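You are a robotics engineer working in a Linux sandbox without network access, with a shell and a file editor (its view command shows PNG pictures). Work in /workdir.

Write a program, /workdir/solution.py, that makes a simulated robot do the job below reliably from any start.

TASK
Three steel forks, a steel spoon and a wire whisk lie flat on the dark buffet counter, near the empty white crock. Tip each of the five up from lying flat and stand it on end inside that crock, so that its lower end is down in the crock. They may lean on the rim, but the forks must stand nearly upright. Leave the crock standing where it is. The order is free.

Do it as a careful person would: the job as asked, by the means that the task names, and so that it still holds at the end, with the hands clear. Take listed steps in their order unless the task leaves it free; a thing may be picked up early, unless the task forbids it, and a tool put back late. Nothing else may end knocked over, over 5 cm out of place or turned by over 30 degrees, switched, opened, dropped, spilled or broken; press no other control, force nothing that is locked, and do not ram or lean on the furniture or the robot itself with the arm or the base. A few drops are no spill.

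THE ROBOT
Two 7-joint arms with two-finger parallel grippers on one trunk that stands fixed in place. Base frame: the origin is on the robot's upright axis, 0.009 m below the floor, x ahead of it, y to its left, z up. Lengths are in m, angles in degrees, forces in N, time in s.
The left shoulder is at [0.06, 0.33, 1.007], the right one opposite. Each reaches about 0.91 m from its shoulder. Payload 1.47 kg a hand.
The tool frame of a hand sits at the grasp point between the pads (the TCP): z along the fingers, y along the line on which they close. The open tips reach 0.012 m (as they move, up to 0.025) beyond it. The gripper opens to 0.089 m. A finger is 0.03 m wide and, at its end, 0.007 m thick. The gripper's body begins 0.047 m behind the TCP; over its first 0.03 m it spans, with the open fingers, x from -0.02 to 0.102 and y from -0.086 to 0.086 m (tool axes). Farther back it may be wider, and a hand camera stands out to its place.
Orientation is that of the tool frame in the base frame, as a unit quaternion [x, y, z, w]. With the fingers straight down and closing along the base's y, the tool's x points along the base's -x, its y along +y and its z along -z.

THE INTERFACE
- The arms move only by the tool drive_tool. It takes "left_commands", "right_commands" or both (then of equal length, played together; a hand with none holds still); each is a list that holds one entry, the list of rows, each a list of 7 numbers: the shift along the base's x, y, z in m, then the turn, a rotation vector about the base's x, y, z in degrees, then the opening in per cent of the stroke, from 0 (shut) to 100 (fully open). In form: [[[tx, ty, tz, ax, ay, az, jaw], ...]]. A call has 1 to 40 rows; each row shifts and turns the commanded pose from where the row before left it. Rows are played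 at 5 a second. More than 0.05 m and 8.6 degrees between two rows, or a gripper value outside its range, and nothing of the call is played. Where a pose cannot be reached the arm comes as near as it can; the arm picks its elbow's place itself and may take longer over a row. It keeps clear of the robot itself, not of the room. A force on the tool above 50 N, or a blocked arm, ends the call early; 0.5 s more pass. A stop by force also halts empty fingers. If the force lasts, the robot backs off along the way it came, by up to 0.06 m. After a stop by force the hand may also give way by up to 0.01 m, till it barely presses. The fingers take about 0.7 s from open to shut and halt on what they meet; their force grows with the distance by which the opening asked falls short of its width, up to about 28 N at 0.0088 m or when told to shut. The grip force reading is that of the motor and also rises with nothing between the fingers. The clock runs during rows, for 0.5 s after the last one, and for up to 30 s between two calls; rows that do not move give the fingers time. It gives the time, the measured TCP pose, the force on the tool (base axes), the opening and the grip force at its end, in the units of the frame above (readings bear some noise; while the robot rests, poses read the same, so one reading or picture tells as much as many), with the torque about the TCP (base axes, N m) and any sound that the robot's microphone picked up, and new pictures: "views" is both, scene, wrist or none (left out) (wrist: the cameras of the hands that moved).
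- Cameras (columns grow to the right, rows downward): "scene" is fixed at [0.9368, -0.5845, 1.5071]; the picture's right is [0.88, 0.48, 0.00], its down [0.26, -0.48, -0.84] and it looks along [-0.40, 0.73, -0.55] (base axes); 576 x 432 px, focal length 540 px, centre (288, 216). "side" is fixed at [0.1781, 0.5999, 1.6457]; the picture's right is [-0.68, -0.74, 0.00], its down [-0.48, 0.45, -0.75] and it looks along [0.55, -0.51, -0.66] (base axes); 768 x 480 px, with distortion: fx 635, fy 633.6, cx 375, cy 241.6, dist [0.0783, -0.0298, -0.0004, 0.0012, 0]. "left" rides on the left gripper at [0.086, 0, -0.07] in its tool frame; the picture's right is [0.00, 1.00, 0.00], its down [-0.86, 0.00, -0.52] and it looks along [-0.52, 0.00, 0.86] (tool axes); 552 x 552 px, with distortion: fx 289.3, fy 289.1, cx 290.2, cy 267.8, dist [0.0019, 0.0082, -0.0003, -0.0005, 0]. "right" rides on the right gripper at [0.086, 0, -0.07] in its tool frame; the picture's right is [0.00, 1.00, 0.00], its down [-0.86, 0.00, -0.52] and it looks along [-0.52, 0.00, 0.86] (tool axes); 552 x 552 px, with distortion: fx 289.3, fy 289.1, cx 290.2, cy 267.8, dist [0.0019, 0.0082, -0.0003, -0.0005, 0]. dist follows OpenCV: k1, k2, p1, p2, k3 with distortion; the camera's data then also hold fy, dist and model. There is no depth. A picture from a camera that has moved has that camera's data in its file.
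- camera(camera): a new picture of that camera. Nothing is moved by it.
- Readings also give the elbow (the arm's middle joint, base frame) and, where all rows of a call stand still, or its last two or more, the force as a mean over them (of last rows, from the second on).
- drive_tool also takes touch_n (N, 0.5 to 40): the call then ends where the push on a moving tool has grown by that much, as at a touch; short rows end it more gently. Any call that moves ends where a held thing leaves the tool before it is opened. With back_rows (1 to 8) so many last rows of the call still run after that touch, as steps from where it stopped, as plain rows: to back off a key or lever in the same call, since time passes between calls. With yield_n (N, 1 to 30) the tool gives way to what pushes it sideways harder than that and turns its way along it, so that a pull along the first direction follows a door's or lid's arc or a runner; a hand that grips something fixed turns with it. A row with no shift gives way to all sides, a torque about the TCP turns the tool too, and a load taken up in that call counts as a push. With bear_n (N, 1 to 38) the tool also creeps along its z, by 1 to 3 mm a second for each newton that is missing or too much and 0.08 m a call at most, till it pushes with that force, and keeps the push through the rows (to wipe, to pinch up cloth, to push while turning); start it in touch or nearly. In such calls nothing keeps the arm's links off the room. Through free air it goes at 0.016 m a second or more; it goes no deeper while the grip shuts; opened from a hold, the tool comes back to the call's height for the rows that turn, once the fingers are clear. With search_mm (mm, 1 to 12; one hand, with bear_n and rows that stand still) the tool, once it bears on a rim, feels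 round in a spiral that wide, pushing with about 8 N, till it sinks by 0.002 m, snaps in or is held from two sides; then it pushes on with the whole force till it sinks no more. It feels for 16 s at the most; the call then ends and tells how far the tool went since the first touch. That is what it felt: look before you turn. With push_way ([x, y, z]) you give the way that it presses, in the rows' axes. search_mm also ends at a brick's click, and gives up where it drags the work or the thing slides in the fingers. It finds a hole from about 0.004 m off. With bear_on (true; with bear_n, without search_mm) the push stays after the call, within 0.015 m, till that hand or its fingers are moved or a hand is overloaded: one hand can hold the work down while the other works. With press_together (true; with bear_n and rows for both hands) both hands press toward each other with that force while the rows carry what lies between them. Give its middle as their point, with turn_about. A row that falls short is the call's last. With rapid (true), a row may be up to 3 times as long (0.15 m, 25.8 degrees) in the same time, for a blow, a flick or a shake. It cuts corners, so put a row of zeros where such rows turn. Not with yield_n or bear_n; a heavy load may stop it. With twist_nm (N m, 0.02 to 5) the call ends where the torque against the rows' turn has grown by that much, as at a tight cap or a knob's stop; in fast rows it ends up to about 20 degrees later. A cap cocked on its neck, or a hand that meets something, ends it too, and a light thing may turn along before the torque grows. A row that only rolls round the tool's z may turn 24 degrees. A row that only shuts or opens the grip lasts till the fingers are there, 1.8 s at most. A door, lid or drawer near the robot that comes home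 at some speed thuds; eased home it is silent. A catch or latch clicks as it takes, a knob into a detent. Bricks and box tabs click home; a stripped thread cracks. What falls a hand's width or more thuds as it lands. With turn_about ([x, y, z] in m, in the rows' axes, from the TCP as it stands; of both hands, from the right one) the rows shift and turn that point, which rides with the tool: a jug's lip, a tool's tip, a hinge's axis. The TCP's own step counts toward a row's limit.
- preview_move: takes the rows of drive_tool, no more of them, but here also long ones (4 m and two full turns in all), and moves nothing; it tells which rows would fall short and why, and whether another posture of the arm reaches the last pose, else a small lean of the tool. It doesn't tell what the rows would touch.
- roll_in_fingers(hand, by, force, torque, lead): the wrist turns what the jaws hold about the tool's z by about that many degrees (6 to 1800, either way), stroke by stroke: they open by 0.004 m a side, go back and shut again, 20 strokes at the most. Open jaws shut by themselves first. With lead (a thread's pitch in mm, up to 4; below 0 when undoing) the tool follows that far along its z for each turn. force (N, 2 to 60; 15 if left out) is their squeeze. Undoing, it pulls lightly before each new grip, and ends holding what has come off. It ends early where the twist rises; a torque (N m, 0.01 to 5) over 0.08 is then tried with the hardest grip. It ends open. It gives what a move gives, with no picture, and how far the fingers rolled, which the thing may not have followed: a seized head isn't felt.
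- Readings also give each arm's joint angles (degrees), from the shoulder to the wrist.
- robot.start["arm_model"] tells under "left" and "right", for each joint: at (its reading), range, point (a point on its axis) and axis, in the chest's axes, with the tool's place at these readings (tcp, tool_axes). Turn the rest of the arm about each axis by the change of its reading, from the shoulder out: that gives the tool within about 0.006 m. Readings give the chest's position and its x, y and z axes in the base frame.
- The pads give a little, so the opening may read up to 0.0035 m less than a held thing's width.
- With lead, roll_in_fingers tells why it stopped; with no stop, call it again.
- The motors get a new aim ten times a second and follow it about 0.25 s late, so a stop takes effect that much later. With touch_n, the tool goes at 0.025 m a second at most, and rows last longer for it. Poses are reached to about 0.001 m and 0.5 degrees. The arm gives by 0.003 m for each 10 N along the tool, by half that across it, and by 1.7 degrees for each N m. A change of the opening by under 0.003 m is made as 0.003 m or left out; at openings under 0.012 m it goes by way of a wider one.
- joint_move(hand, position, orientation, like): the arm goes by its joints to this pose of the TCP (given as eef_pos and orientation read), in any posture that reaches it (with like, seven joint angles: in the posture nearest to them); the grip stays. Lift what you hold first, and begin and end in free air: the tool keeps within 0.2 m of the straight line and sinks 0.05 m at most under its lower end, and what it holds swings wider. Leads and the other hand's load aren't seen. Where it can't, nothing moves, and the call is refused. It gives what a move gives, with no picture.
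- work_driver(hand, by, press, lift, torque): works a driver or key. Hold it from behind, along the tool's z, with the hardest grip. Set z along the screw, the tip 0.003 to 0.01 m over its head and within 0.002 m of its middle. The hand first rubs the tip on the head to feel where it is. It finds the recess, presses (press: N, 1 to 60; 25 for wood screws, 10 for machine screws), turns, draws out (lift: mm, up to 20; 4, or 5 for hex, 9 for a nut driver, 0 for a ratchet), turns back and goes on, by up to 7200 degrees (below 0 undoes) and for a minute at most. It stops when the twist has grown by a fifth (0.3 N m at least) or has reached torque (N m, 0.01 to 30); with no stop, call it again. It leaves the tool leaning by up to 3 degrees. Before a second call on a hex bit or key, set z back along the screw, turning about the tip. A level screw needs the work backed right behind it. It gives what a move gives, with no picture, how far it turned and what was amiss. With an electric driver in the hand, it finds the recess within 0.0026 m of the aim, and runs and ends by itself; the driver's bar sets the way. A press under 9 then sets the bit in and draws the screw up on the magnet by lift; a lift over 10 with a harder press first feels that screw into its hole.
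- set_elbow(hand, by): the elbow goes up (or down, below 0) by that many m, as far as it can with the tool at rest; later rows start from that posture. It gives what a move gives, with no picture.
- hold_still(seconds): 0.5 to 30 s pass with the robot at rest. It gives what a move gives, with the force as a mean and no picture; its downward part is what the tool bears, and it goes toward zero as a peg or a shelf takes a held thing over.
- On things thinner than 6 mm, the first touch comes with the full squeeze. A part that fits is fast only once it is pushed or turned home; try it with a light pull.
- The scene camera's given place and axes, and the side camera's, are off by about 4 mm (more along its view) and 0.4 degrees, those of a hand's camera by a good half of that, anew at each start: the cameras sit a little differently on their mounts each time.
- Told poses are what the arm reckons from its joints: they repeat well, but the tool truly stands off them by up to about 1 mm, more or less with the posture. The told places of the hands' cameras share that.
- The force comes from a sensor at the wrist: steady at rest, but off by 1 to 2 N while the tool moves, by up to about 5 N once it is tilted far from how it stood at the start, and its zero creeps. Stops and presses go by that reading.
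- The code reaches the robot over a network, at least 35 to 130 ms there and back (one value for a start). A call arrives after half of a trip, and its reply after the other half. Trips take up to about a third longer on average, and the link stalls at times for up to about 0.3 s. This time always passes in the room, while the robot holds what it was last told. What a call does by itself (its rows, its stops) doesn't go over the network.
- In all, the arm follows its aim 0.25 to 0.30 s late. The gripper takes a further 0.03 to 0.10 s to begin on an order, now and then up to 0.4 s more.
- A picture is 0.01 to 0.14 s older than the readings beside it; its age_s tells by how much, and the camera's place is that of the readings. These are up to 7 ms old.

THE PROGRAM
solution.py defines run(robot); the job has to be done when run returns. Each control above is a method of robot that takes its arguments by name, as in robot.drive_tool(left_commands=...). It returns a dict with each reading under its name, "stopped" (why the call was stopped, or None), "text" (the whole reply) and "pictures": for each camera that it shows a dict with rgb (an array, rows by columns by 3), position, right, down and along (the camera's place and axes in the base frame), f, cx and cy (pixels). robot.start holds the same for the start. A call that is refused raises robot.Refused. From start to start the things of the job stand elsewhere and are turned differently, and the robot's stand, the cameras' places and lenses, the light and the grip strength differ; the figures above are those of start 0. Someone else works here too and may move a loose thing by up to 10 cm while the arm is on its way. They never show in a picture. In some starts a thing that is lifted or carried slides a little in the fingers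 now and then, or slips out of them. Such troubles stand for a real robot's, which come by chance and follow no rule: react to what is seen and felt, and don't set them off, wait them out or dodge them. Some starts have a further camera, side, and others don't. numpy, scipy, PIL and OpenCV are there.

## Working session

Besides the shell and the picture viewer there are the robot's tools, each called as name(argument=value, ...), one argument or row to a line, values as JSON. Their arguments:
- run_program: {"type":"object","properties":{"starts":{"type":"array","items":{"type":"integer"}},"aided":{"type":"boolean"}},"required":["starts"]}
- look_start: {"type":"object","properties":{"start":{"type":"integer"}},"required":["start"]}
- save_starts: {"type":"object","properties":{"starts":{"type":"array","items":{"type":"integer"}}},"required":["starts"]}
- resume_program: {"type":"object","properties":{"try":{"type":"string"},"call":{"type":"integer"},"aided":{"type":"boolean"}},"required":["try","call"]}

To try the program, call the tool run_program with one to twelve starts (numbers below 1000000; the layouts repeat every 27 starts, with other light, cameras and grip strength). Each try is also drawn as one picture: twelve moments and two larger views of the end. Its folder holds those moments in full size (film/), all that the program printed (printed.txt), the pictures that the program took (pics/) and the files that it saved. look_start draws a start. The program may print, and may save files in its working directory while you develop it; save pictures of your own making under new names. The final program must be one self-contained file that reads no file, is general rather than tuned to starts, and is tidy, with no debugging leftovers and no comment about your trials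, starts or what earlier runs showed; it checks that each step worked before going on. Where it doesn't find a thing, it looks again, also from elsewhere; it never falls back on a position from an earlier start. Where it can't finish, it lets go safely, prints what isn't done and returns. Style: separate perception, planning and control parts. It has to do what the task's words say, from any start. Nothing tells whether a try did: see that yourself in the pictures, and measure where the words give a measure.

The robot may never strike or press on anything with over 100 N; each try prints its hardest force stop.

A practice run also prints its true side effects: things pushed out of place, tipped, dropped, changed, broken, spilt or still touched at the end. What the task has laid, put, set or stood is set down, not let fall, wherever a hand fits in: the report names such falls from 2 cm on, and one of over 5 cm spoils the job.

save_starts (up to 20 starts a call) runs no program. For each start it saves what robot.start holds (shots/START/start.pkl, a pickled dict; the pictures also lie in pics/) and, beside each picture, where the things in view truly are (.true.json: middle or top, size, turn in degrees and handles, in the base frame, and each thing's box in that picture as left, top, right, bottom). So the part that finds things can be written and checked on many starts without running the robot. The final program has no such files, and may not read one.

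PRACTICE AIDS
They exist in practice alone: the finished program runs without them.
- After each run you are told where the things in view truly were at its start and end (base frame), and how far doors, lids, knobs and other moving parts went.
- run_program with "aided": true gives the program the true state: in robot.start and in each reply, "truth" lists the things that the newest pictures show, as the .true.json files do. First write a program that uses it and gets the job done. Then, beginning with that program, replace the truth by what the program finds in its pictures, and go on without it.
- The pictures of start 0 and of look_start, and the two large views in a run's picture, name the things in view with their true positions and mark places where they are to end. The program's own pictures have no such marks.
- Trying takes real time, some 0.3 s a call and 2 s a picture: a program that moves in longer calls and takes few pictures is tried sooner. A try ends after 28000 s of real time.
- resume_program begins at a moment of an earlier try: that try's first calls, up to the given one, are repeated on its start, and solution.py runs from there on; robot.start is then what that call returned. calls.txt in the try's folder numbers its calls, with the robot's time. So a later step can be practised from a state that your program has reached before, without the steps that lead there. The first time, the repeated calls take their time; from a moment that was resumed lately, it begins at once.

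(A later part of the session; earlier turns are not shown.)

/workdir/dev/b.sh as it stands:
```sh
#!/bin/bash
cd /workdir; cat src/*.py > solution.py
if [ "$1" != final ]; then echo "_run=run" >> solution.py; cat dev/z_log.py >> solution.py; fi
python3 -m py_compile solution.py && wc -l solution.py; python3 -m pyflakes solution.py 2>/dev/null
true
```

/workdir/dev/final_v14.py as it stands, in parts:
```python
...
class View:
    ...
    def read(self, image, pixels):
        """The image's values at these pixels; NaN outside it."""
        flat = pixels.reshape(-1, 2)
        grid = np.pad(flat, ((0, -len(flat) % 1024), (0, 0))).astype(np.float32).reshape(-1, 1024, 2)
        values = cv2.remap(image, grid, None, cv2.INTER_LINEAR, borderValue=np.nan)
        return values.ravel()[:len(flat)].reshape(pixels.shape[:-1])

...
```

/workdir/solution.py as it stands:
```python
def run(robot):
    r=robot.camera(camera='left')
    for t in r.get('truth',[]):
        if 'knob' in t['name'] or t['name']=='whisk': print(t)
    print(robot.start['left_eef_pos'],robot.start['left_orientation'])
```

```bash
cd /workdir && dev/b.sh final && cmp solution.py dev/final_v14.py && echo same
```

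```text
1612 solution.py
same
```

run_program(
  starts=[1212,1213,1214,1215,1216,1217,1218,1219,1220,1221,1223,1225],
)

```text
start 1212: the program ran to its end; ended at 489 s after 244 calls; force stops 0; side effects: none; picture: runs/067_start1212/film.png
truly, at the start (base frame, m): fork middle [0.714, 0.12, 0.86], turned -2.0 degrees; fork middle [0.628, 0.213, 0.86], turned -4.0 degrees; fork middle [0.658, 0.293, 0.86], turned 152.0 degrees; spoon middle [0.686, 0.051, 0.86], turned 7.0 degrees; cutlery crock middle [0.807, 0.2, 0.921], turned -4.0 degrees; whisk middle [0.701, 0.428, 0.88], turned 0.0 degrees
truly, at the end (base frame, m): fork middle [0.789, 0.237, 0.943], turned -60.0 degrees; fork middle [0.782, 0.167, 0.943], turned 40.0 degrees; fork middle [0.765, 0.202, 0.943], turned -16.0 degrees; spoon middle [0.83, 0.168, 0.941], turned 130.0 degrees; cutlery crock middle [0.807, 0.2, 0.921], turned -4.0 degrees; whisk middle [0.834, 0.229, 1.003], turned 38.0 degrees; butter portion middle [0.87, -0.455, 1.2], turned -95.0 degrees; bread loaf middle [0.65, -0.328, 0.917], turned -91.0 degrees; serving tongs middle [0.557, -0.228, 0.896], turned -90.0 degrees; peanut butter portion middle [0.869, -0.516, 1.201], turned -93.0 degrees; bread loaf middle [0.662, -0.153, 0.917], turned -91.0 degrees; butter portion middle [0.932, -0.461, 1.2], turned -96.0 degrees; bread board middle [0.606, -0.237, 0.867], turned -90.0 degrees; cream cheese portion middle [0.862, -0.576, 1.203], turned -94.0 degrees; butter portion middle [0.896, -0.456, 1.05], turned -97.0 degrees; peanut butter portion middle [0.928, -0.52, 1.201], turned -92.0 degrees
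truly, parts that move: milk jug lid turns from 0 (shut) to 85 (open) degrees: -0 at the start, -0 to -0 on the way, -0 at the end; cereal-side toaster cancel button slides from 0 (shut) to 2 (open) mm: -0 at the start, -0 to -0 on the way, -0 at the end; oat rings dispenser knob turns from 0 (shut) to 360 (open) degrees: -0 at the start, -0 to -0 on the way, -0 at the end; granola dispenser knob turns from 0 (shut) to 360 (open) degrees: -0 at the start, -0 to -0 on the way, -0 at the end; cereal cabinet drawer slides from 0 (shut) to 400 (open) mm: 53.8 at the start, 53.8 to 53.8 on the way, 53.8 at the end; corn flakes dispenser knob turns from 0 (shut) to 360 (open) degrees: -0 at the start, -0 to -0 on the way, -0 at the end; cereal-side toaster browning dial turns from 0 (shut) to 250 (open) degrees: 100 at the start, 100 to 100 on the way, 100 at the end; cereal-side toaster lever slides from 0 (shut) to 76 (open) mm: -0 at the start, -0 to -0 on the way, -0 at the end
Looking again: stopped in row 7 (left hand): the held thing left the tool; the commanded pose is now the measured one
All five stand in the crock

start 1213: the program ran to its end; ended at 477 s after 234 calls; force stops 0; side effects: none; picture: runs/067_start1213/film.png
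truly, at the start (base frame, m): fork middle [0.675, 0.148, 0.856], turned -170.0 degrees; fork middle [0.612, 0.229, 0.856], turned 6.0 degrees; fork middle [0.604, 0.299, 0.856], turned 6.0 degrees; spoon middle [0.64, 0.062, 0.856], turned 27.0 degrees; cutlery crock middle [0.791, 0.249, 0.917], turned 6.0 degrees; whisk middle [0.674, 0.385, 0.876], turned -163.0 degrees; serving tongs middle [0.621, -0.216, 0.892], turned -80.0 degrees; bread loaf middle [0.711, -0.124, 0.913], turned -81.0 degrees
truly, at the end (base frame, m): fork middle [0.769, 0.286, 0.939], turned -56.0 degrees; fork middle [0.764, 0.217, 0.939], turned 44.0 degrees; fork middle [0.748, 0.251, 0.939], turned -13.0 degrees; spoon middle [0.813, 0.22, 0.937], turned 130.0 degrees; cutlery crock middle [0.791, 0.249, 0.917], turned 6.0 degrees; whisk middle [0.818, 0.277, 0.999], turned 34.0 degrees; serving tongs middle [0.621, -0.216, 0.892], turned -80.0 degrees; bread loaf middle [0.73, -0.299, 0.913], turned -81.0 degrees; bread loaf middle [0.711, -0.124, 0.913], turned -81.0 degrees; butter portion middle [0.97, -0.384, 1.196], turned -84.0 degrees; bread board middle [0.671, -0.217, 0.863], turned -80.0 degrees
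truly, parts that move: milk jug lid turns from 0 (shut) to 85 (open) degrees: -0 at the start, -0 to -0 on the way, -0 at the end; cereal-side toaster cancel button slides from 0 (shut) to 2 (open) mm: -0 at the start, -0 to -0 on the way, -0 at the end; cereal-side toaster browning dial turns from 0 (shut) to 250 (open) degrees: 100 at the start, 100 to 100 on the way, 100 at the end; granola dispenser knob turns from 0 (shut) to 360 (open) degrees: -0 at the start, -0 to -0 on the way, -0 at the end; oat rings dispenser knob turns from 0 (shut) to 360 (open) degrees: -0 at the start, -0 to -0 on the way, -0 at the end; cereal cabinet drawer slides from 0 (shut) to 400 (open) mm: 0 at the start, 0 to 0 on the way, 0 at the end; corn flakes dispenser knob turns from 0 (shut) to 360 (open) degrees: -0 at the start, -0 to -0 on the way, -0 at the end; cereal-side toaster lever slides from 0 (shut) to 76 (open) mm: -0 at the start, -0 to -0 on the way, -0 at the end
All five stand in the crock

start 1214: the program ran to its end; ended at 434 s after 229 calls; force stops 0; side effects: none; picture: runs/067_start1214/film.png
truly, at the start (base frame, m): fork middle [0.631, 0.122, 0.855], turned 0.0 degrees; fork middle [0.631, 0.192, 0.855], turned 0.0 degrees; fork middle [0.631, 0.262, 0.855], turned 0.0 degrees; spoon middle [0.729, 0.049, 0.856], turned -161.0 degrees; cutlery crock middle [0.811, 0.192, 0.916], turned 0.0 degrees; whisk middle [0.655, 0.413, 0.875], turned 45.0 degrees
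truly, at the end (base frame, m): fork middle [0.799, 0.234, 0.939], turned -63.0 degrees; fork middle [0.779, 0.164, 0.938], turned 43.0 degrees; fork middle [0.769, 0.202, 0.939], turned -14.0 degrees; spoon middle [0.833, 0.165, 0.936], turned 121.0 degrees; cutlery crock middle [0.811, 0.192, 0.916], turned 0.0 degrees; whisk middle [0.839, 0.223, 0.999], turned 25.0 degrees; serving tongs middle [0.592, -0.252, 0.892], turned -86.0 degrees; bread loaf middle [0.692, -0.346, 0.913], turned -87.0 degrees; bread loaf middle [0.691, -0.17, 0.913], turned -87.0 degrees; bread board middle [0.641, -0.258, 0.863], turned -86.0 degrees
truly, parts that move: milk jug lid turns from 0 (shut) to 85 (open) degrees: -0 at the start, -0 to -0 on the way, -0 at the end; cereal-side toaster cancel button slides from 0 (shut) to 2 (open) mm: -0 at the start, -0 to -0 on the way, -0 at the end; cereal-side toaster browning dial turns from 0 (shut) to 250 (open) degrees: 100 at the start, 100 to 100 on the way, 100 at the end; granola dispenser knob turns from 0 (shut) to 360 (open) degrees: -0 at the start, -0 to -0 on the way, -0 at the end; oat rings dispenser knob turns from 0 (shut) to 360 (open) degrees: -0 at the start, -0 to -0 on the way, -0 at the end; cereal cabinet drawer slides from 0 (shut) to 400 (open) mm: 0 at the start, 0 to 0 on the way, 0 at the end; corn flakes dispenser knob turns from 0 (shut) to 360 (open) degrees: -0 at the start, -0 to -0 on the way, -0 at the end; cereal-side toaster lever slides from 0 (shut) to 76 (open) mm: -0 at the start, -0 to -0 on the way, -0 at the end
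All five stand in the crock

start 1215: the program ran to its end; ended at 457 s after 227 calls; force stops 0; side effects: none; picture: runs/067_start1215/film.png
truly, at the start (base frame, m): fork middle [0.743, -0.01, 0.866], turned -2.0 degrees; fork middle [0.702, 0.076, 0.866], turned -3.0 degrees; fork middle [0.706, 0.146, 0.866], turned -3.0 degrees; spoon middle [0.725, -0.112, 0.866], turned 20.0 degrees; cutlery crock middle [0.882, 0.067, 0.927], turned -3.0 degrees; whisk middle [0.762, 0.301, 0.886], turned -149.0 degrees
truly, at the end (base frame, m): fork middle [0.841, 0.081, 0.949], turned -19.0 degrees; fork middle [0.869, 0.108, 0.949], turned -33.0 degrees; fork middle [0.85, 0.041, 0.948], turned -4.0 degrees; spoon middle [0.903, 0.037, 0.946], turned 132.0 degrees; cutlery crock middle [0.882, 0.067, 0.927], turned -3.0 degrees; whisk middle [0.911, 0.096, 1.008], turned 38.0 degrees; serving tongs middle [0.639, -0.365, 0.902], turned -89.0 degrees; bread loaf middle [0.743, -0.288, 0.923], turned -90.0 degrees; bread loaf middle [0.733, -0.464, 0.923], turned -90.0 degrees; bread board middle [0.688, -0.374, 0.873], turned -89.0 degrees
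truly, parts that move: milk jug lid turns from 0 (shut) to 85 (open) degrees: -0 at the start, -0 to -0 on the way, -0 at the end; chafing dish heat dial turns from 0 (shut) to 120 (open) degrees: 0 at the start, 0 to 0 on the way, 0 at the end; cereal-side toaster cancel button slides from 0 (shut) to 2 (open) mm: -0 at the start, -0 to -0 on the way, -0 at the end; cereal-side toaster browning dial turns from 0 (shut) to 250 (open) degrees: 100 at the start, 100 to 100 on the way, 100 at the end; granola dispenser knob turns from 0 (shut) to 360 (open) degrees: -0 at the start, -0 to -0 on the way, -0 at the end; oat rings dispenser knob turns from 0 (shut) to 360 (open) degrees: -0 at the start, -0 to -0 on the way, -0 at the end; cereal cabinet drawer slides from 0 (shut) to 400 (open) mm: 0 at the start, 0 to 0 on the way, 0 at the end; corn flakes dispenser knob turns from 0 (shut) to 360 (open) degrees: -0 at the start, -0 to -0 on the way, -0 at the end
All five stand in the crock

start 1216: the program ran to its end; ended at 560 s after 269 calls; force stops 0; side effects: none; picture: runs/067_start1216/film.png
truly, at the start (base frame, m): fork middle [0.669, 0.014, 0.855], turned 178.0 degrees; fork middle [0.649, 0.102, 0.855], turned -3.0 degrees; fork middle [0.643, 0.17, 0.855], turned -26.0 degrees; spoon middle [0.67, -0.075, 0.855], turned 4.0 degrees; cutlery crock middle [0.829, 0.093, 0.916], turned -3.0 degrees; whisk middle [0.711, 0.313, 0.875], turned -168.0 degrees
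truly, at the end (base frame, m): fork middle [0.788, 0.101, 0.938], turned -23.0 degrees; fork middle [0.799, 0.062, 0.939], turned 33.0 degrees; fork middle [0.812, 0.13, 0.938], turned -65.0 degrees; spoon middle [0.843, 0.056, 0.936], turned 123.0 degrees; cutlery crock middle [0.829, 0.092, 0.916], turned -3.0 degrees; whisk middle [0.861, 0.111, 0.999], turned 23.0 degrees; serving tongs middle [0.586, -0.34, 0.892], turned -89.0 degrees; bread loaf middle [0.69, -0.263, 0.913], turned -90.0 degrees; bread loaf middle [0.681, -0.438, 0.913], turned -90.0 degrees; bread board middle [0.636, -0.348, 0.863], turned -89.0 degrees
truly, parts that move: milk jug lid turns from 0 (shut) to 85 (open) degrees: -0 at the start, -0 to -0 on the way, -0 at the end; cereal-side toaster cancel button slides from 0 (shut) to 2 (open) mm: -0 at the start, -0 to -0 on the way, -0 at the end; cereal-side toaster browning dial turns from 0 (shut) to 250 (open) degrees: 100 at the start, 100 to 100 on the way, 100 at the end; granola dispenser knob turns from 0 (shut) to 360 (open) degrees: -0 at the start, -0 to -0 on the way, -0 at the end; oat rings dispenser knob turns from 0 (shut) to 360 (open) degrees: -0 at the start, -0 to -0 on the way, -0 at the end; cereal cabinet drawer slides from 0 (shut) to 400 (open) mm: 0 at the start, 0 to 0 on the way, 0 at the end; corn flakes dispenser knob turns from 0 (shut) to 360 (open) degrees: -0 at the start, -0 to -0 on the way, -0 at the end; cereal-side toaster lever slides from 0 (shut) to 76 (open) mm: -0 at the start, -0 to -0 on the way, -0 at the end
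Looking again: stopped in row 5 (left hand): the held thing left the tool; the commanded pose is now the measured one
Looking again: the whisk did not come up with the fingers
All five stand in the crock

start 1217: the program ran to its end; ended at 488 s after 245 calls; force stops 0; side effects: none; picture: runs/067_start1217/film.png
truly, at the start (base frame, m): fork middle [0.636, 0.09, 0.862], turned -3.0 degrees; fork middle [0.64, 0.16, 0.862], turned -3.0 degrees; fork middle [0.658, 0.259, 0.862], turned -133.0 degrees; spoon middle [0.706, -0.004, 0.862], turned 5.0 degrees; cutlery crock middle [0.82, 0.15, 0.923], turned -3.0 degrees; whisk middle [0.712, 0.406, 0.882], turned -17.0 degrees; serving tongs middle [0.575, -0.281, 0.898], turned -89.0 degrees; bread loaf middle [0.679, -0.205, 0.919], turned -90.0 degrees
truly, at the end (base frame, m): fork middle [0.808, 0.192, 0.945], turned -63.0 degrees; fork middle [0.789, 0.122, 0.945], turned 34.0 degrees; fork middle [0.779, 0.163, 0.945], turned -19.0 degrees; spoon middle [0.841, 0.118, 0.943], turned 127.0 degrees; cutlery crock middle [0.82, 0.15, 0.923], turned -3.0 degrees; whisk middle [0.854, 0.168, 1.006], turned 51.0 degrees; serving tongs middle [0.575, -0.281, 0.898], turned -89.0 degrees; bread loaf middle [0.669, -0.381, 0.919], turned -90.0 degrees; bread loaf middle [0.679, -0.205, 0.919], turned -90.0 degrees; bread board middle [0.624, -0.29, 0.869], turned -89.0 degrees
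truly, parts that move: milk jug lid turns from 0 (shut) to 85 (open) degrees: -0 at the start, -0 to -0 on the way, -0 at the end; cereal-side toaster cancel button slides from 0 (shut) to 2 (open) mm: -0 at the start, -0 to -0 on the way, -0 at the end; cereal-side toaster browning dial turns from 0 (shut) to 250 (open) degrees: 100 at the start, 100 to 100 on the way, 100 at the end; granola dispenser knob turns from 0 (shut) to 360 (open) degrees: -0 at the start, -0 to -0 on the way, -0 at the end; oat rings dispenser knob turns from 0 (shut) to 360 (open) degrees: -0 at the start, -0 to -0 on the way, -0 at the end; cereal cabinet drawer slides from 0 (shut) to 400 (open) mm: 0 at the start, 0 to 0 on the way, 0 at the end; corn flakes dispenser knob turns from 0 (shut) to 360 (open) degrees: -0 at the start, -0 to -0 on the way, -0 at the end; cereal-side toaster lever slides from 0 (shut) to 76 (open) mm: -0 at the start, -0 to -0 on the way, -0 at the end
Looking again: stopped in row 7 (left hand): the held thing left the tool; the commanded pose is now the measured one
All five stand in the crock

start 1218: the program ran to its end; ended at 490 s after 254 calls; force stops 0; side effects: none; picture: runs/067_start1218/film.png
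truly, at the start (base frame, m): fork middle [0.606, 0.072, 0.854], turned -1.0 degrees; fork middle [0.619, 0.174, 0.854], turned -2.0 degrees; fork middle [0.669, 0.272, 0.854], turned 11.0 degrees; spoon middle [0.672, -0.001, 0.855], turned 4.0 degrees; cutlery crock middle [0.78, 0.127, 0.915], turned 7.0 degrees; whisk middle [0.674, 0.343, 0.874], turned -2.0 degrees
truly, at the end (base frame, m): fork middle [0.767, 0.165, 0.937], turned -68.0 degrees; fork middle [0.74, 0.136, 0.937], turned -16.0 degrees; fork middle [0.751, 0.097, 0.939], turned -146.0 degrees; spoon middle [0.8, 0.093, 0.936], turned 122.0 degrees; cutlery crock middle [0.78, 0.126, 0.915], turned 7.0 degrees; whisk middle [0.797, 0.151, 0.979], turned 55.0 degrees; serving tongs middle [0.567, -0.269, 0.891], turned -88.0 degrees; bread loaf middle [0.664, -0.365, 0.912], turned -89.0 degrees; butter portion middle [0.89, -0.483, 1.195], turned -92.0 degrees; bread loaf middle [0.669, -0.189, 0.912], turned -89.0 degrees; bread board middle [0.617, -0.276, 0.862], turned -88.0 degrees; peanut butter portion middle [0.891, -0.544, 1.196], turned -90.0 degrees
truly, parts that move: milk jug lid turns from 0 (shut) to 85 (open) degrees: -0 at the start, -0 to -0 on the way, -0 at the end; cereal-side toaster cancel button slides from 0 (shut) to 2 (open) mm: -0 at the start, -0 to -0 on the way, -0 at the end; cereal-side toaster browning dial turns from 0 (shut) to 250 (open) degrees: 100 at the start, 100 to 100 on the way, 100 at the end; granola dispenser knob turns from 0 (shut) to 360 (open) degrees: -0 at the start, -0 to -0 on the way, -0 at the end; oat rings dispenser knob turns from 0 (shut) to 360 (open) degrees: -0 at the start, -0 to -0 on the way, -0 at the end; cereal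 cabinet drawer slides from 0 (shut) to 400 (open) mm: 0 at the start, 0 to 0 on the way, 0 at the end; corn flakes dispenser knob turns from 0 (shut) to 360 (open) degrees: -0 at the start, -0 to -0 on the way, -0 at the end; cereal-side toaster lever slides from 0 (shut) to 76 (open) mm: -0 at the start, -0 to -0 on the way, -0 at the end
Looking again: the spoon is no longer where it was
All five stand in the crock

start 1219: the program ran to its end; ended at 543 s after 262 calls; force stops 0; side effects: none; picture: runs/067_start1219/film.png
truly, at the start (base frame, m): fork middle [0.553, -0.325, 0.866], turned 38.0 degrees; crock top [0.791, -0.328, 0.866], turned -39.0 degrees; fork middle [0.651, -0.214, 0.866], turned -39.0 degrees; fork middle [0.695, -0.16, 0.866], turned -39.0 degrees; spoon middle [0.647, -0.417, 0.867], turned 146.0 degrees; cutlery crock middle [0.791, -0.328, 0.927], turned -39.0 degrees; whisk middle [0.807, -0.125, 0.886], turned -48.0 degrees; serving tongs middle [0.341, -0.534, 0.903], turned -125.0 degrees; bread loaf middle [0.47, -0.533, 0.924], turned -126.0 degrees; bread board middle [0.376, -0.57, 0.874], turned -125.0 degrees; bread loaf middle [0.359, -0.67, 0.924], turned -126.0 degrees
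truly, at the end (base frame, m): fork middle [0.75, -0.326, 0.948], turned -8.0 degrees; crock top [0.791, -0.328, 0.866], turned -39.0 degrees; fork middle [0.761, -0.354, 0.948], turned 18.0 degrees; fork middle [0.774, -0.288, 0.949], turned -57.0 degrees; spoon middle [0.821, -0.351, 0.947], turned 132.0 degrees; cutlery crock middle [0.791, -0.328, 0.927], turned -39.0 degrees; whisk middle [0.818, -0.291, 1.006], turned 44.0 degrees; bread loaf middle [0.47, -0.533, 0.924], turned -126.0 degrees; serving tongs middle [0.341, -0.534, 0.903], turned -125.0 degrees; apple middle [1.011, 0.286, 1.081], turned -65.0 degrees
truly, parts that move: chafing dish heat dial turns from 0 (shut) to 120 (open) degrees: 0 at the start, 0 to 0 on the way, 0 at the end; chafing dish lid turns from 0 (shut) to 68 (open) degrees: -0 at the start, -0 to -0 on the way, -0 at the end; milk jug lid turns from 0 (shut) to 85 (open) degrees: -0 at the start, -0 to -0 on the way, -0 at the end; cereal-side toaster cancel button slides from 0 (shut) to 2 (open) mm: -0 at the start, -0 to -0 on the way, -0 at the end; cereal-side toaster browning dial turns from 0 (shut) to 250 (open) degrees: 100 at the start, 100 to 100 on the way, 100 at the end; granola dispenser knob turns from 0 (shut) to 360 (open) degrees: -0 at the start, -0 to -0 on the way, -0 at the end; oat rings dispenser knob turns from 0 (shut) to 360 (open) degrees: -0 at the start, -0 to -0 on the way, -0 at the end; cereal cabinet drawer slides from 0 (shut) to 400 (open) mm: 0 at the start, 0 to 0 on the way, 0 at the end
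Looking again: the fork is no longer where it was
All five stand in the crock

start 1220: the program ran to its end; ended at 431 s after 223 calls; force stops 0; side effects: none; picture: runs/067_start1220/film.png
truly, at the start (base frame, m): fork middle [0.622, 0.028, 0.861], turned -6.0 degrees; fork middle [0.629, 0.098, 0.861], turned -6.0 degrees; fork middle [0.728, 0.182, 0.861], turned 39.0 degrees; spoon middle [0.609, -0.086, 0.862], turned -42.0 degrees; cutlery crock middle [0.778, 0.034, 0.922], turned -5.0 degrees; whisk middle [0.727, 0.319, 0.881], turned 167.0 degrees
truly, at the end (base frame, m): fork middle [0.771, 0.075, 0.944], turned -77.0 degrees; fork middle [0.749, 0.004, 0.944], turned 30.0 degrees; fork middle [0.739, 0.046, 0.944], turned -23.0 degrees; spoon middle [0.794, -0.001, 0.942], turned 114.0 degrees; cutlery crock middle [0.778, 0.034, 0.922], turned -5.0 degrees; whisk middle [0.81, 0.057, 1.005], turned 32.0 degrees; serving tongs middle [0.543, -0.34, 0.898], turned -92.0 degrees; bread loaf middle [0.633, -0.443, 0.919], turned -93.0 degrees; bread loaf middle [0.651, -0.268, 0.919], turned -93.0 degrees; bread board middle [0.592, -0.351, 0.869], turned -92.0 degrees; butter portion middle [0.848, -0.578, 1.202], turned -97.0 degrees
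truly, parts that move: milk jug lid turns from 0 (shut) to 85 (open) degrees: -0 at the start, -0 to -0 on the way, -0 at the end; cereal-side toaster cancel button slides from 0 (shut) to 2 (open) mm: -0 at the start, -0 to -0 on the way, -0 at the end; cereal-side toaster browning dial turns from 0 (shut) to 250 (open) degrees: 100 at the start, 100 to 100 on the way, 100 at the end; granola dispenser knob turns from 0 (shut) to 360 (open) degrees: -0 at the start, -0 to -0 on the way, -0 at the end; oat rings dispenser knob turns from 0 (shut) to 360 (open) degrees: -0 at the start, -0 to -0 on the way, -0 at the end; cereal cabinet drawer slides from 0 (shut) to 400 (open) mm: 0 at the start, 0 to 0 on the way, 0 at the end; corn flakes dispenser knob turns from 0 (shut) to 360 (open) degrees: -0 at the start, -0 to -0 on the way, -0 at the end; cereal-side toaster lever slides from 0 (shut) to 76 (open) mm: -0 at the start, -0 to -0 on the way, -0 at the end
All five stand in the crock

start 1221: the program ran to its end; ended at 525 s after 275 calls; force stops 0; side effects: none; picture: runs/067_start1221/film.png
truly, at the start (base frame, m): fork middle [0.645, 0.095, 0.852], turned -4.0 degrees; fork middle [0.649, 0.165, 0.852], turned -4.0 degrees; fork middle [0.669, 0.237, 0.852], turned -8.0 degrees; spoon middle [0.636, 0.006, 0.852], turned -4.0 degrees; cutlery crock middle [0.811, 0.13, 0.913], turned 76.0 degrees; whisk middle [0.742, 0.358, 0.872], turned 151.0 degrees
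truly, at the end (base frame, m): fork middle [0.801, 0.171, 0.935], turned -69.0 degrees; fork middle [0.78, 0.104, 0.934], turned 10.0 degrees; fork middle [0.772, 0.144, 0.935], turned -14.0 degrees; spoon middle [0.833, 0.097, 0.933], turned 114.0 degrees; cutlery crock middle [0.812, 0.13, 0.913], turned 77.0 degrees; whisk middle [0.842, 0.152, 0.996], turned 23.0 degrees; serving tongs middle [0.581, -0.276, 0.888], turned -90.0 degrees; bread loaf middle [0.674, -0.376, 0.909], turned -91.0 degrees; bread loaf middle [0.686, -0.2, 0.909], turned -91.0 degrees; bread board middle [0.63, -0.285, 0.859], turned -90.0 degrees
truly, parts that move: milk jug lid turns from 0 (shut) to 85 (open) degrees: -0 at the start, -0 to -0 on the way, -0 at the end; cereal-side toaster cancel button slides from 0 (shut) to 2 (open) mm: -0 at the start, -0 to -0 on the way, -0 at the end; cereal-side toaster browning dial turns from 0 (shut) to 250 (open) degrees: 100 at the start, 100 to 100 on the way, 100 at the end; granola dispenser knob turns from 0 (shut) to 360 (open) degrees: -0 at the start, -0 to -0 on the way, -0 at the end; oat rings dispenser knob turns from 0 (shut) to 360 (open) degrees: -0 at the start, -0 to -0 on the way, -0 at the end; cereal cabinet drawer slides from 0 (shut) to 400 (open) mm: 35.8 at the start, 35.8 to 35.8 on the way, 35.8 at the end; corn flakes dispenser knob turns from 0 (shut) to 360 (open) degrees: -0 at the start, -0 to -0 on the way, -0 at the end; cereal-side toaster lever slides from 0 (shut) to 76 (open) mm: -0 at the start, -0 to -0 on the way, -0 at the end
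Looking again: the spoon is no longer where it was
Looking again: the fork did not come up with the fingers
Looking again: stopped (left hand): the held thing left the tool; the commanded pose is now the measured one
All five stand in the crock

start 1223: the program ran to its end; ended at 456 s after 227 calls; force stops 0; side effects: none; picture: runs/067_start1223/film.png
truly, at the start (base frame, m): fork middle [0.532, -0.383, 0.859], turned 125.0 degrees; crock top [0.701, -0.444, 0.858], turned -47.0 degrees; fork middle [0.577, -0.313, 0.859], turned -47.0 degrees; fork middle [0.718, -0.312, 0.859], turned -44.0 degrees; spoon middle [0.517, -0.505, 0.859], turned -44.0 degrees; cutlery crock middle [0.701, -0.444, 0.92], turned -47.0 degrees; whisk middle [0.79, -0.217, 0.879], turned -73.0 degrees
truly, at the end (base frame, m): fork middle [0.687, -0.403, 0.942], turned -62.0 degrees; fork middle [0.673, -0.471, 0.941], turned 9.0 degrees; fork middle [0.661, -0.431, 0.941], turned -22.0 degrees; spoon middle [0.725, -0.472, 0.939], turned 121.0 degrees; cutlery crock middle [0.701, -0.444, 0.92], turned -47.0 degrees; whisk middle [0.738, -0.421, 1.001], turned -11.0 degrees; apple middle [1.001, 0.134, 1.073], turned -72.0 degrees
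truly, parts that move: chafing dish lid turns from 0 (shut) to 68 (open) degrees: -0 at the start, -0 to -0 on the way, -0 at the end; chafing dish heat dial turns from 0 (shut) to 120 (open) degrees: 0 at the start, 0 to 0 on the way, 0 at the end; milk jug lid turns from 0 (shut) to 85 (open) degrees: -0 at the start, -0 to -0 on the way, -0 at the end; cereal-side toaster cancel button slides from 0 (shut) to 2 (open) mm: -0 at the start, -0 to -0 on the way, -0 at the end; cereal-side toaster browning dial turns from 0 (shut) to 250 (open) degrees: 100 at the start, 100 to 100 on the way, 100 at the end; granola dispenser knob turns from 0 (shut) to 360 (open) degrees: -0 at the start, -0 to -0 on the way, -0 at the end; oat rings dispenser knob turns from 0 (shut) to 360 (open) degrees: -0 at the start, -0 to -0 on the way, -0 at the end; cereal cabinet drawer slides from 0 (shut) to 400 (open) mm: 0 at the start, 0 to 0 on the way, 0 at the end
All five stand in the crock

start 1225: the program ran to its end; ended at 504 s after 248 calls; force stops 0; side effects: none; picture: runs/067_start1225/film.png
truly, at the start (base frame, m): fork middle [0.605, 0.049, 0.853], turned -17.0 degrees; fork middle [0.612, 0.137, 0.853], turned -4.0 degrees; fork middle [0.667, 0.231, 0.853], turned 178.0 degrees; spoon middle [0.642, -0.049, 0.853], turned 153.0 degrees; cutlery crock middle [0.777, 0.078, 0.914], turned -90.0 degrees; whisk middle [0.674, 0.345, 0.873], turned -166.0 degrees
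truly, at the end (base frame, m): fork middle [0.767, 0.12, 0.936], turned -70.0 degrees; fork middle [0.747, 0.049, 0.936], turned 34.0 degrees; fork middle [0.737, 0.09, 0.935], turned -20.0 degrees; spoon middle [0.796, 0.045, 0.934], turned 125.0 degrees; cutlery crock middle [0.777, 0.078, 0.914], turned -90.0 degrees; whisk middle [0.81, 0.096, 0.997], turned 25.0 degrees; serving tongs middle [0.542, -0.304, 0.889], turned -90.0 degrees; bread loaf middle [0.635, -0.404, 0.91], turned -91.0 degrees; bread loaf middle [0.647, -0.228, 0.91], turned -91.0 degrees; bread board middle [0.591, -0.313, 0.86], turned -90.0 degrees
truly, parts that move: milk jug lid turns from 0 (shut) to 85 (open) degrees: -0 at the start, -0 to -0 on the way, -0 at the end; cereal-side toaster cancel button slides from 0 (shut) to 2 (open) mm: -0 at the start, -0 to -0 on the way, -0 at the end; cereal-side toaster browning dial turns from 0 (shut) to 250 (open) degrees: 100 at the start, 100 to 100 on the way, 100 at the end; granola dispenser knob turns from 0 (shut) to 360 (open) degrees: -0 at the start, -0 to -0 on the way, -0 at the end; oat rings dispenser knob turns from 0 (shut) to 360 (open) degrees: -0 at the start, -0 to -0 on the way, -0 at the end; cereal cabinet drawer slides from 0 (shut) to 400 (open) mm: 0 at the start, 0 to 0 on the way, 0 at the end; corn flakes dispenser knob turns from 0 (shut) to 360 (open) degrees: -0 at the start, -0 to -0 on the way, -0 at the end; cereal-side toaster lever slides from 0 (shut) to 76 (open) mm: -0 at the start, -0 to -0 on the way, -0 at the end
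Looking again: the fork is no longer where it was
All five stand in the crock
```

```bash
cd /workdir && cmp solution.py dev/final_v14.py && echo same && ls runs/067_start1218 && ls runs/067_start1218/pics | tail -8 && tail -20 runs/067_start1218/printed.txt && python3 -c "import ast;ast.parse(open('solution.py').read());print('ok')" && grep -n "open(\|truth\|imwrite\|np.save\|pickle" solution.py
```

```text
same
calls.txt
film
film.png
pics
printed.txt
solution.py
273_right.json
273_right.png
274_left.json
274_left.png
286_left.json
286_left.png
289_left.json
289_left.png
Looking again: the spoon is no longer where it was
All five stand in the crock
ok
```

View /workdir/runs/067_start1218/film.png

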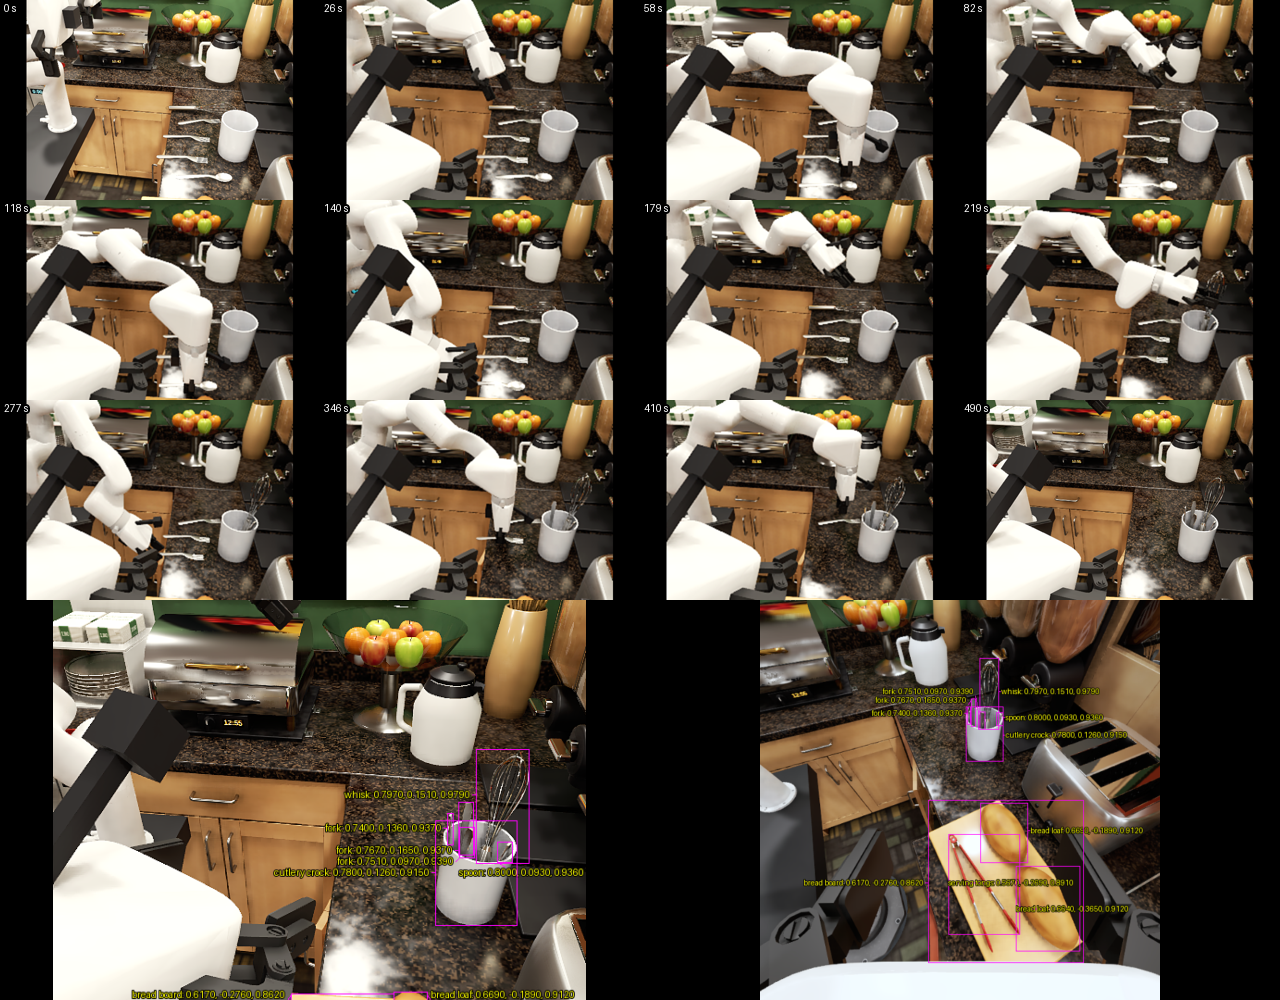

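View /workdir/runs/067_start1218/pics/289_left.png

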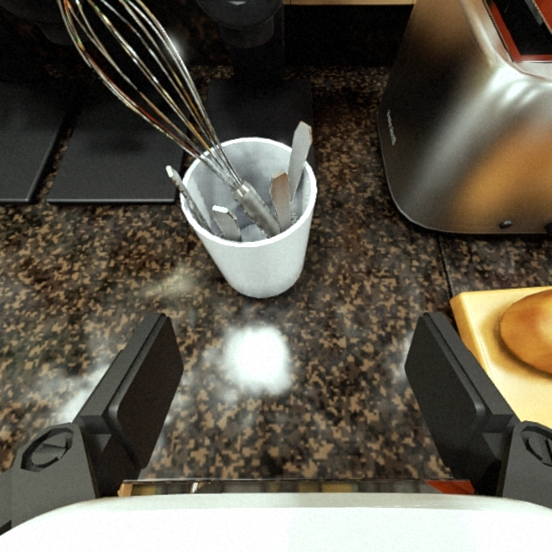

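```bash
cd /workdir && for d in runs/064_* runs/067_*; do cmp -s $d/solution.py solution.py && s=same || s=DIFF; echo "== $d $s"; cat $d/printed.txt; done
```

```text
== runs/064_start1200 same
Looking again: the spoon did not come up with the fingers
Looking again: stopped in row 18 (left hand): the held thing left the tool; the commanded pose is now the measured one
Looking again: stopped in row 1 (left hand): the held thing left the tool; the commanded pose is now the measured one
All five stand in the crock
== runs/064_start1201 same
Looking again: the whisk is no longer where it was
All five stand in the crock
== runs/064_start1202 same
Looking again: the whisk is no longer where it was
All five stand in the crock
== runs/064_start1203 same
Looking again: stopped in row 9 (left hand): the held thing left the tool; the commanded pose is now the measured one
Looking again: the fingers came down on something
Looking again: stopped in row 10 (left hand): the held thing left the tool; the commanded pose is now the measured one
All five stand in the crock
== runs/064_start1204 same
All five stand in the crock
== runs/064_start1205 same
Looking again: the fork is no longer where it was
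All five stand in the crock
== runs/064_start1206 same
All five stand in the crock
== runs/064_start1207 same
Looking again: the spoon did not come up with the fingers
All five stand in the crock
== runs/064_start1208 same
All five stand in the crock
== runs/064_start1209 same
Looking again: the whisk is no longer where it was
All five stand in the crock
== runs/064_start1210 same
All five stand in the crock
== runs/064_start1211 same
Looking again: stopped in row 21 (left hand): the held thing left the tool; the commanded pose is now the measured one
All five stand in the crock
== runs/067_start1212 same
Looking again: stopped in row 7 (left hand): the held thing left the tool; the commanded pose is now the measured one
All five stand in the crock
== runs/067_start1213 same
All five stand in the crock
== runs/067_start1214 same
All five stand in the crock
== runs/067_start1215 same
All five stand in the crock
== runs/067_start1216 same
Looking again: stopped in row 5 (left hand): the held thing left the tool; the commanded pose is now the measured one
Looking again: the whisk did not come up with the fingers
All five stand in the crock
== runs/067_start1217 same
Looking again: stopped in row 7 (left hand): the held thing left the tool; the commanded pose is now the measured one
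All five stand in the crock
== runs/067_start1218 same
Looking again: the spoon is no longer where it was
All five stand in the crock
== runs/067_start1219 same
Looking again: the fork is no longer where it was
All five stand in the crock
== runs/067_start1220 same
All five stand in the crock
== runs/067_start1221 same
Looking again: the spoon is no longer where it was
Looking again: the fork did not come up with the fingers
Looking again: stopped (left hand): the held thing left the tool; the commanded pose is now the measured one
All five stand in the crock
== runs/067_start1223 same
All five stand in the crock
== runs/067_start1225 same
Looking again: the fork is no longer where it was
All five stand in the crock
```

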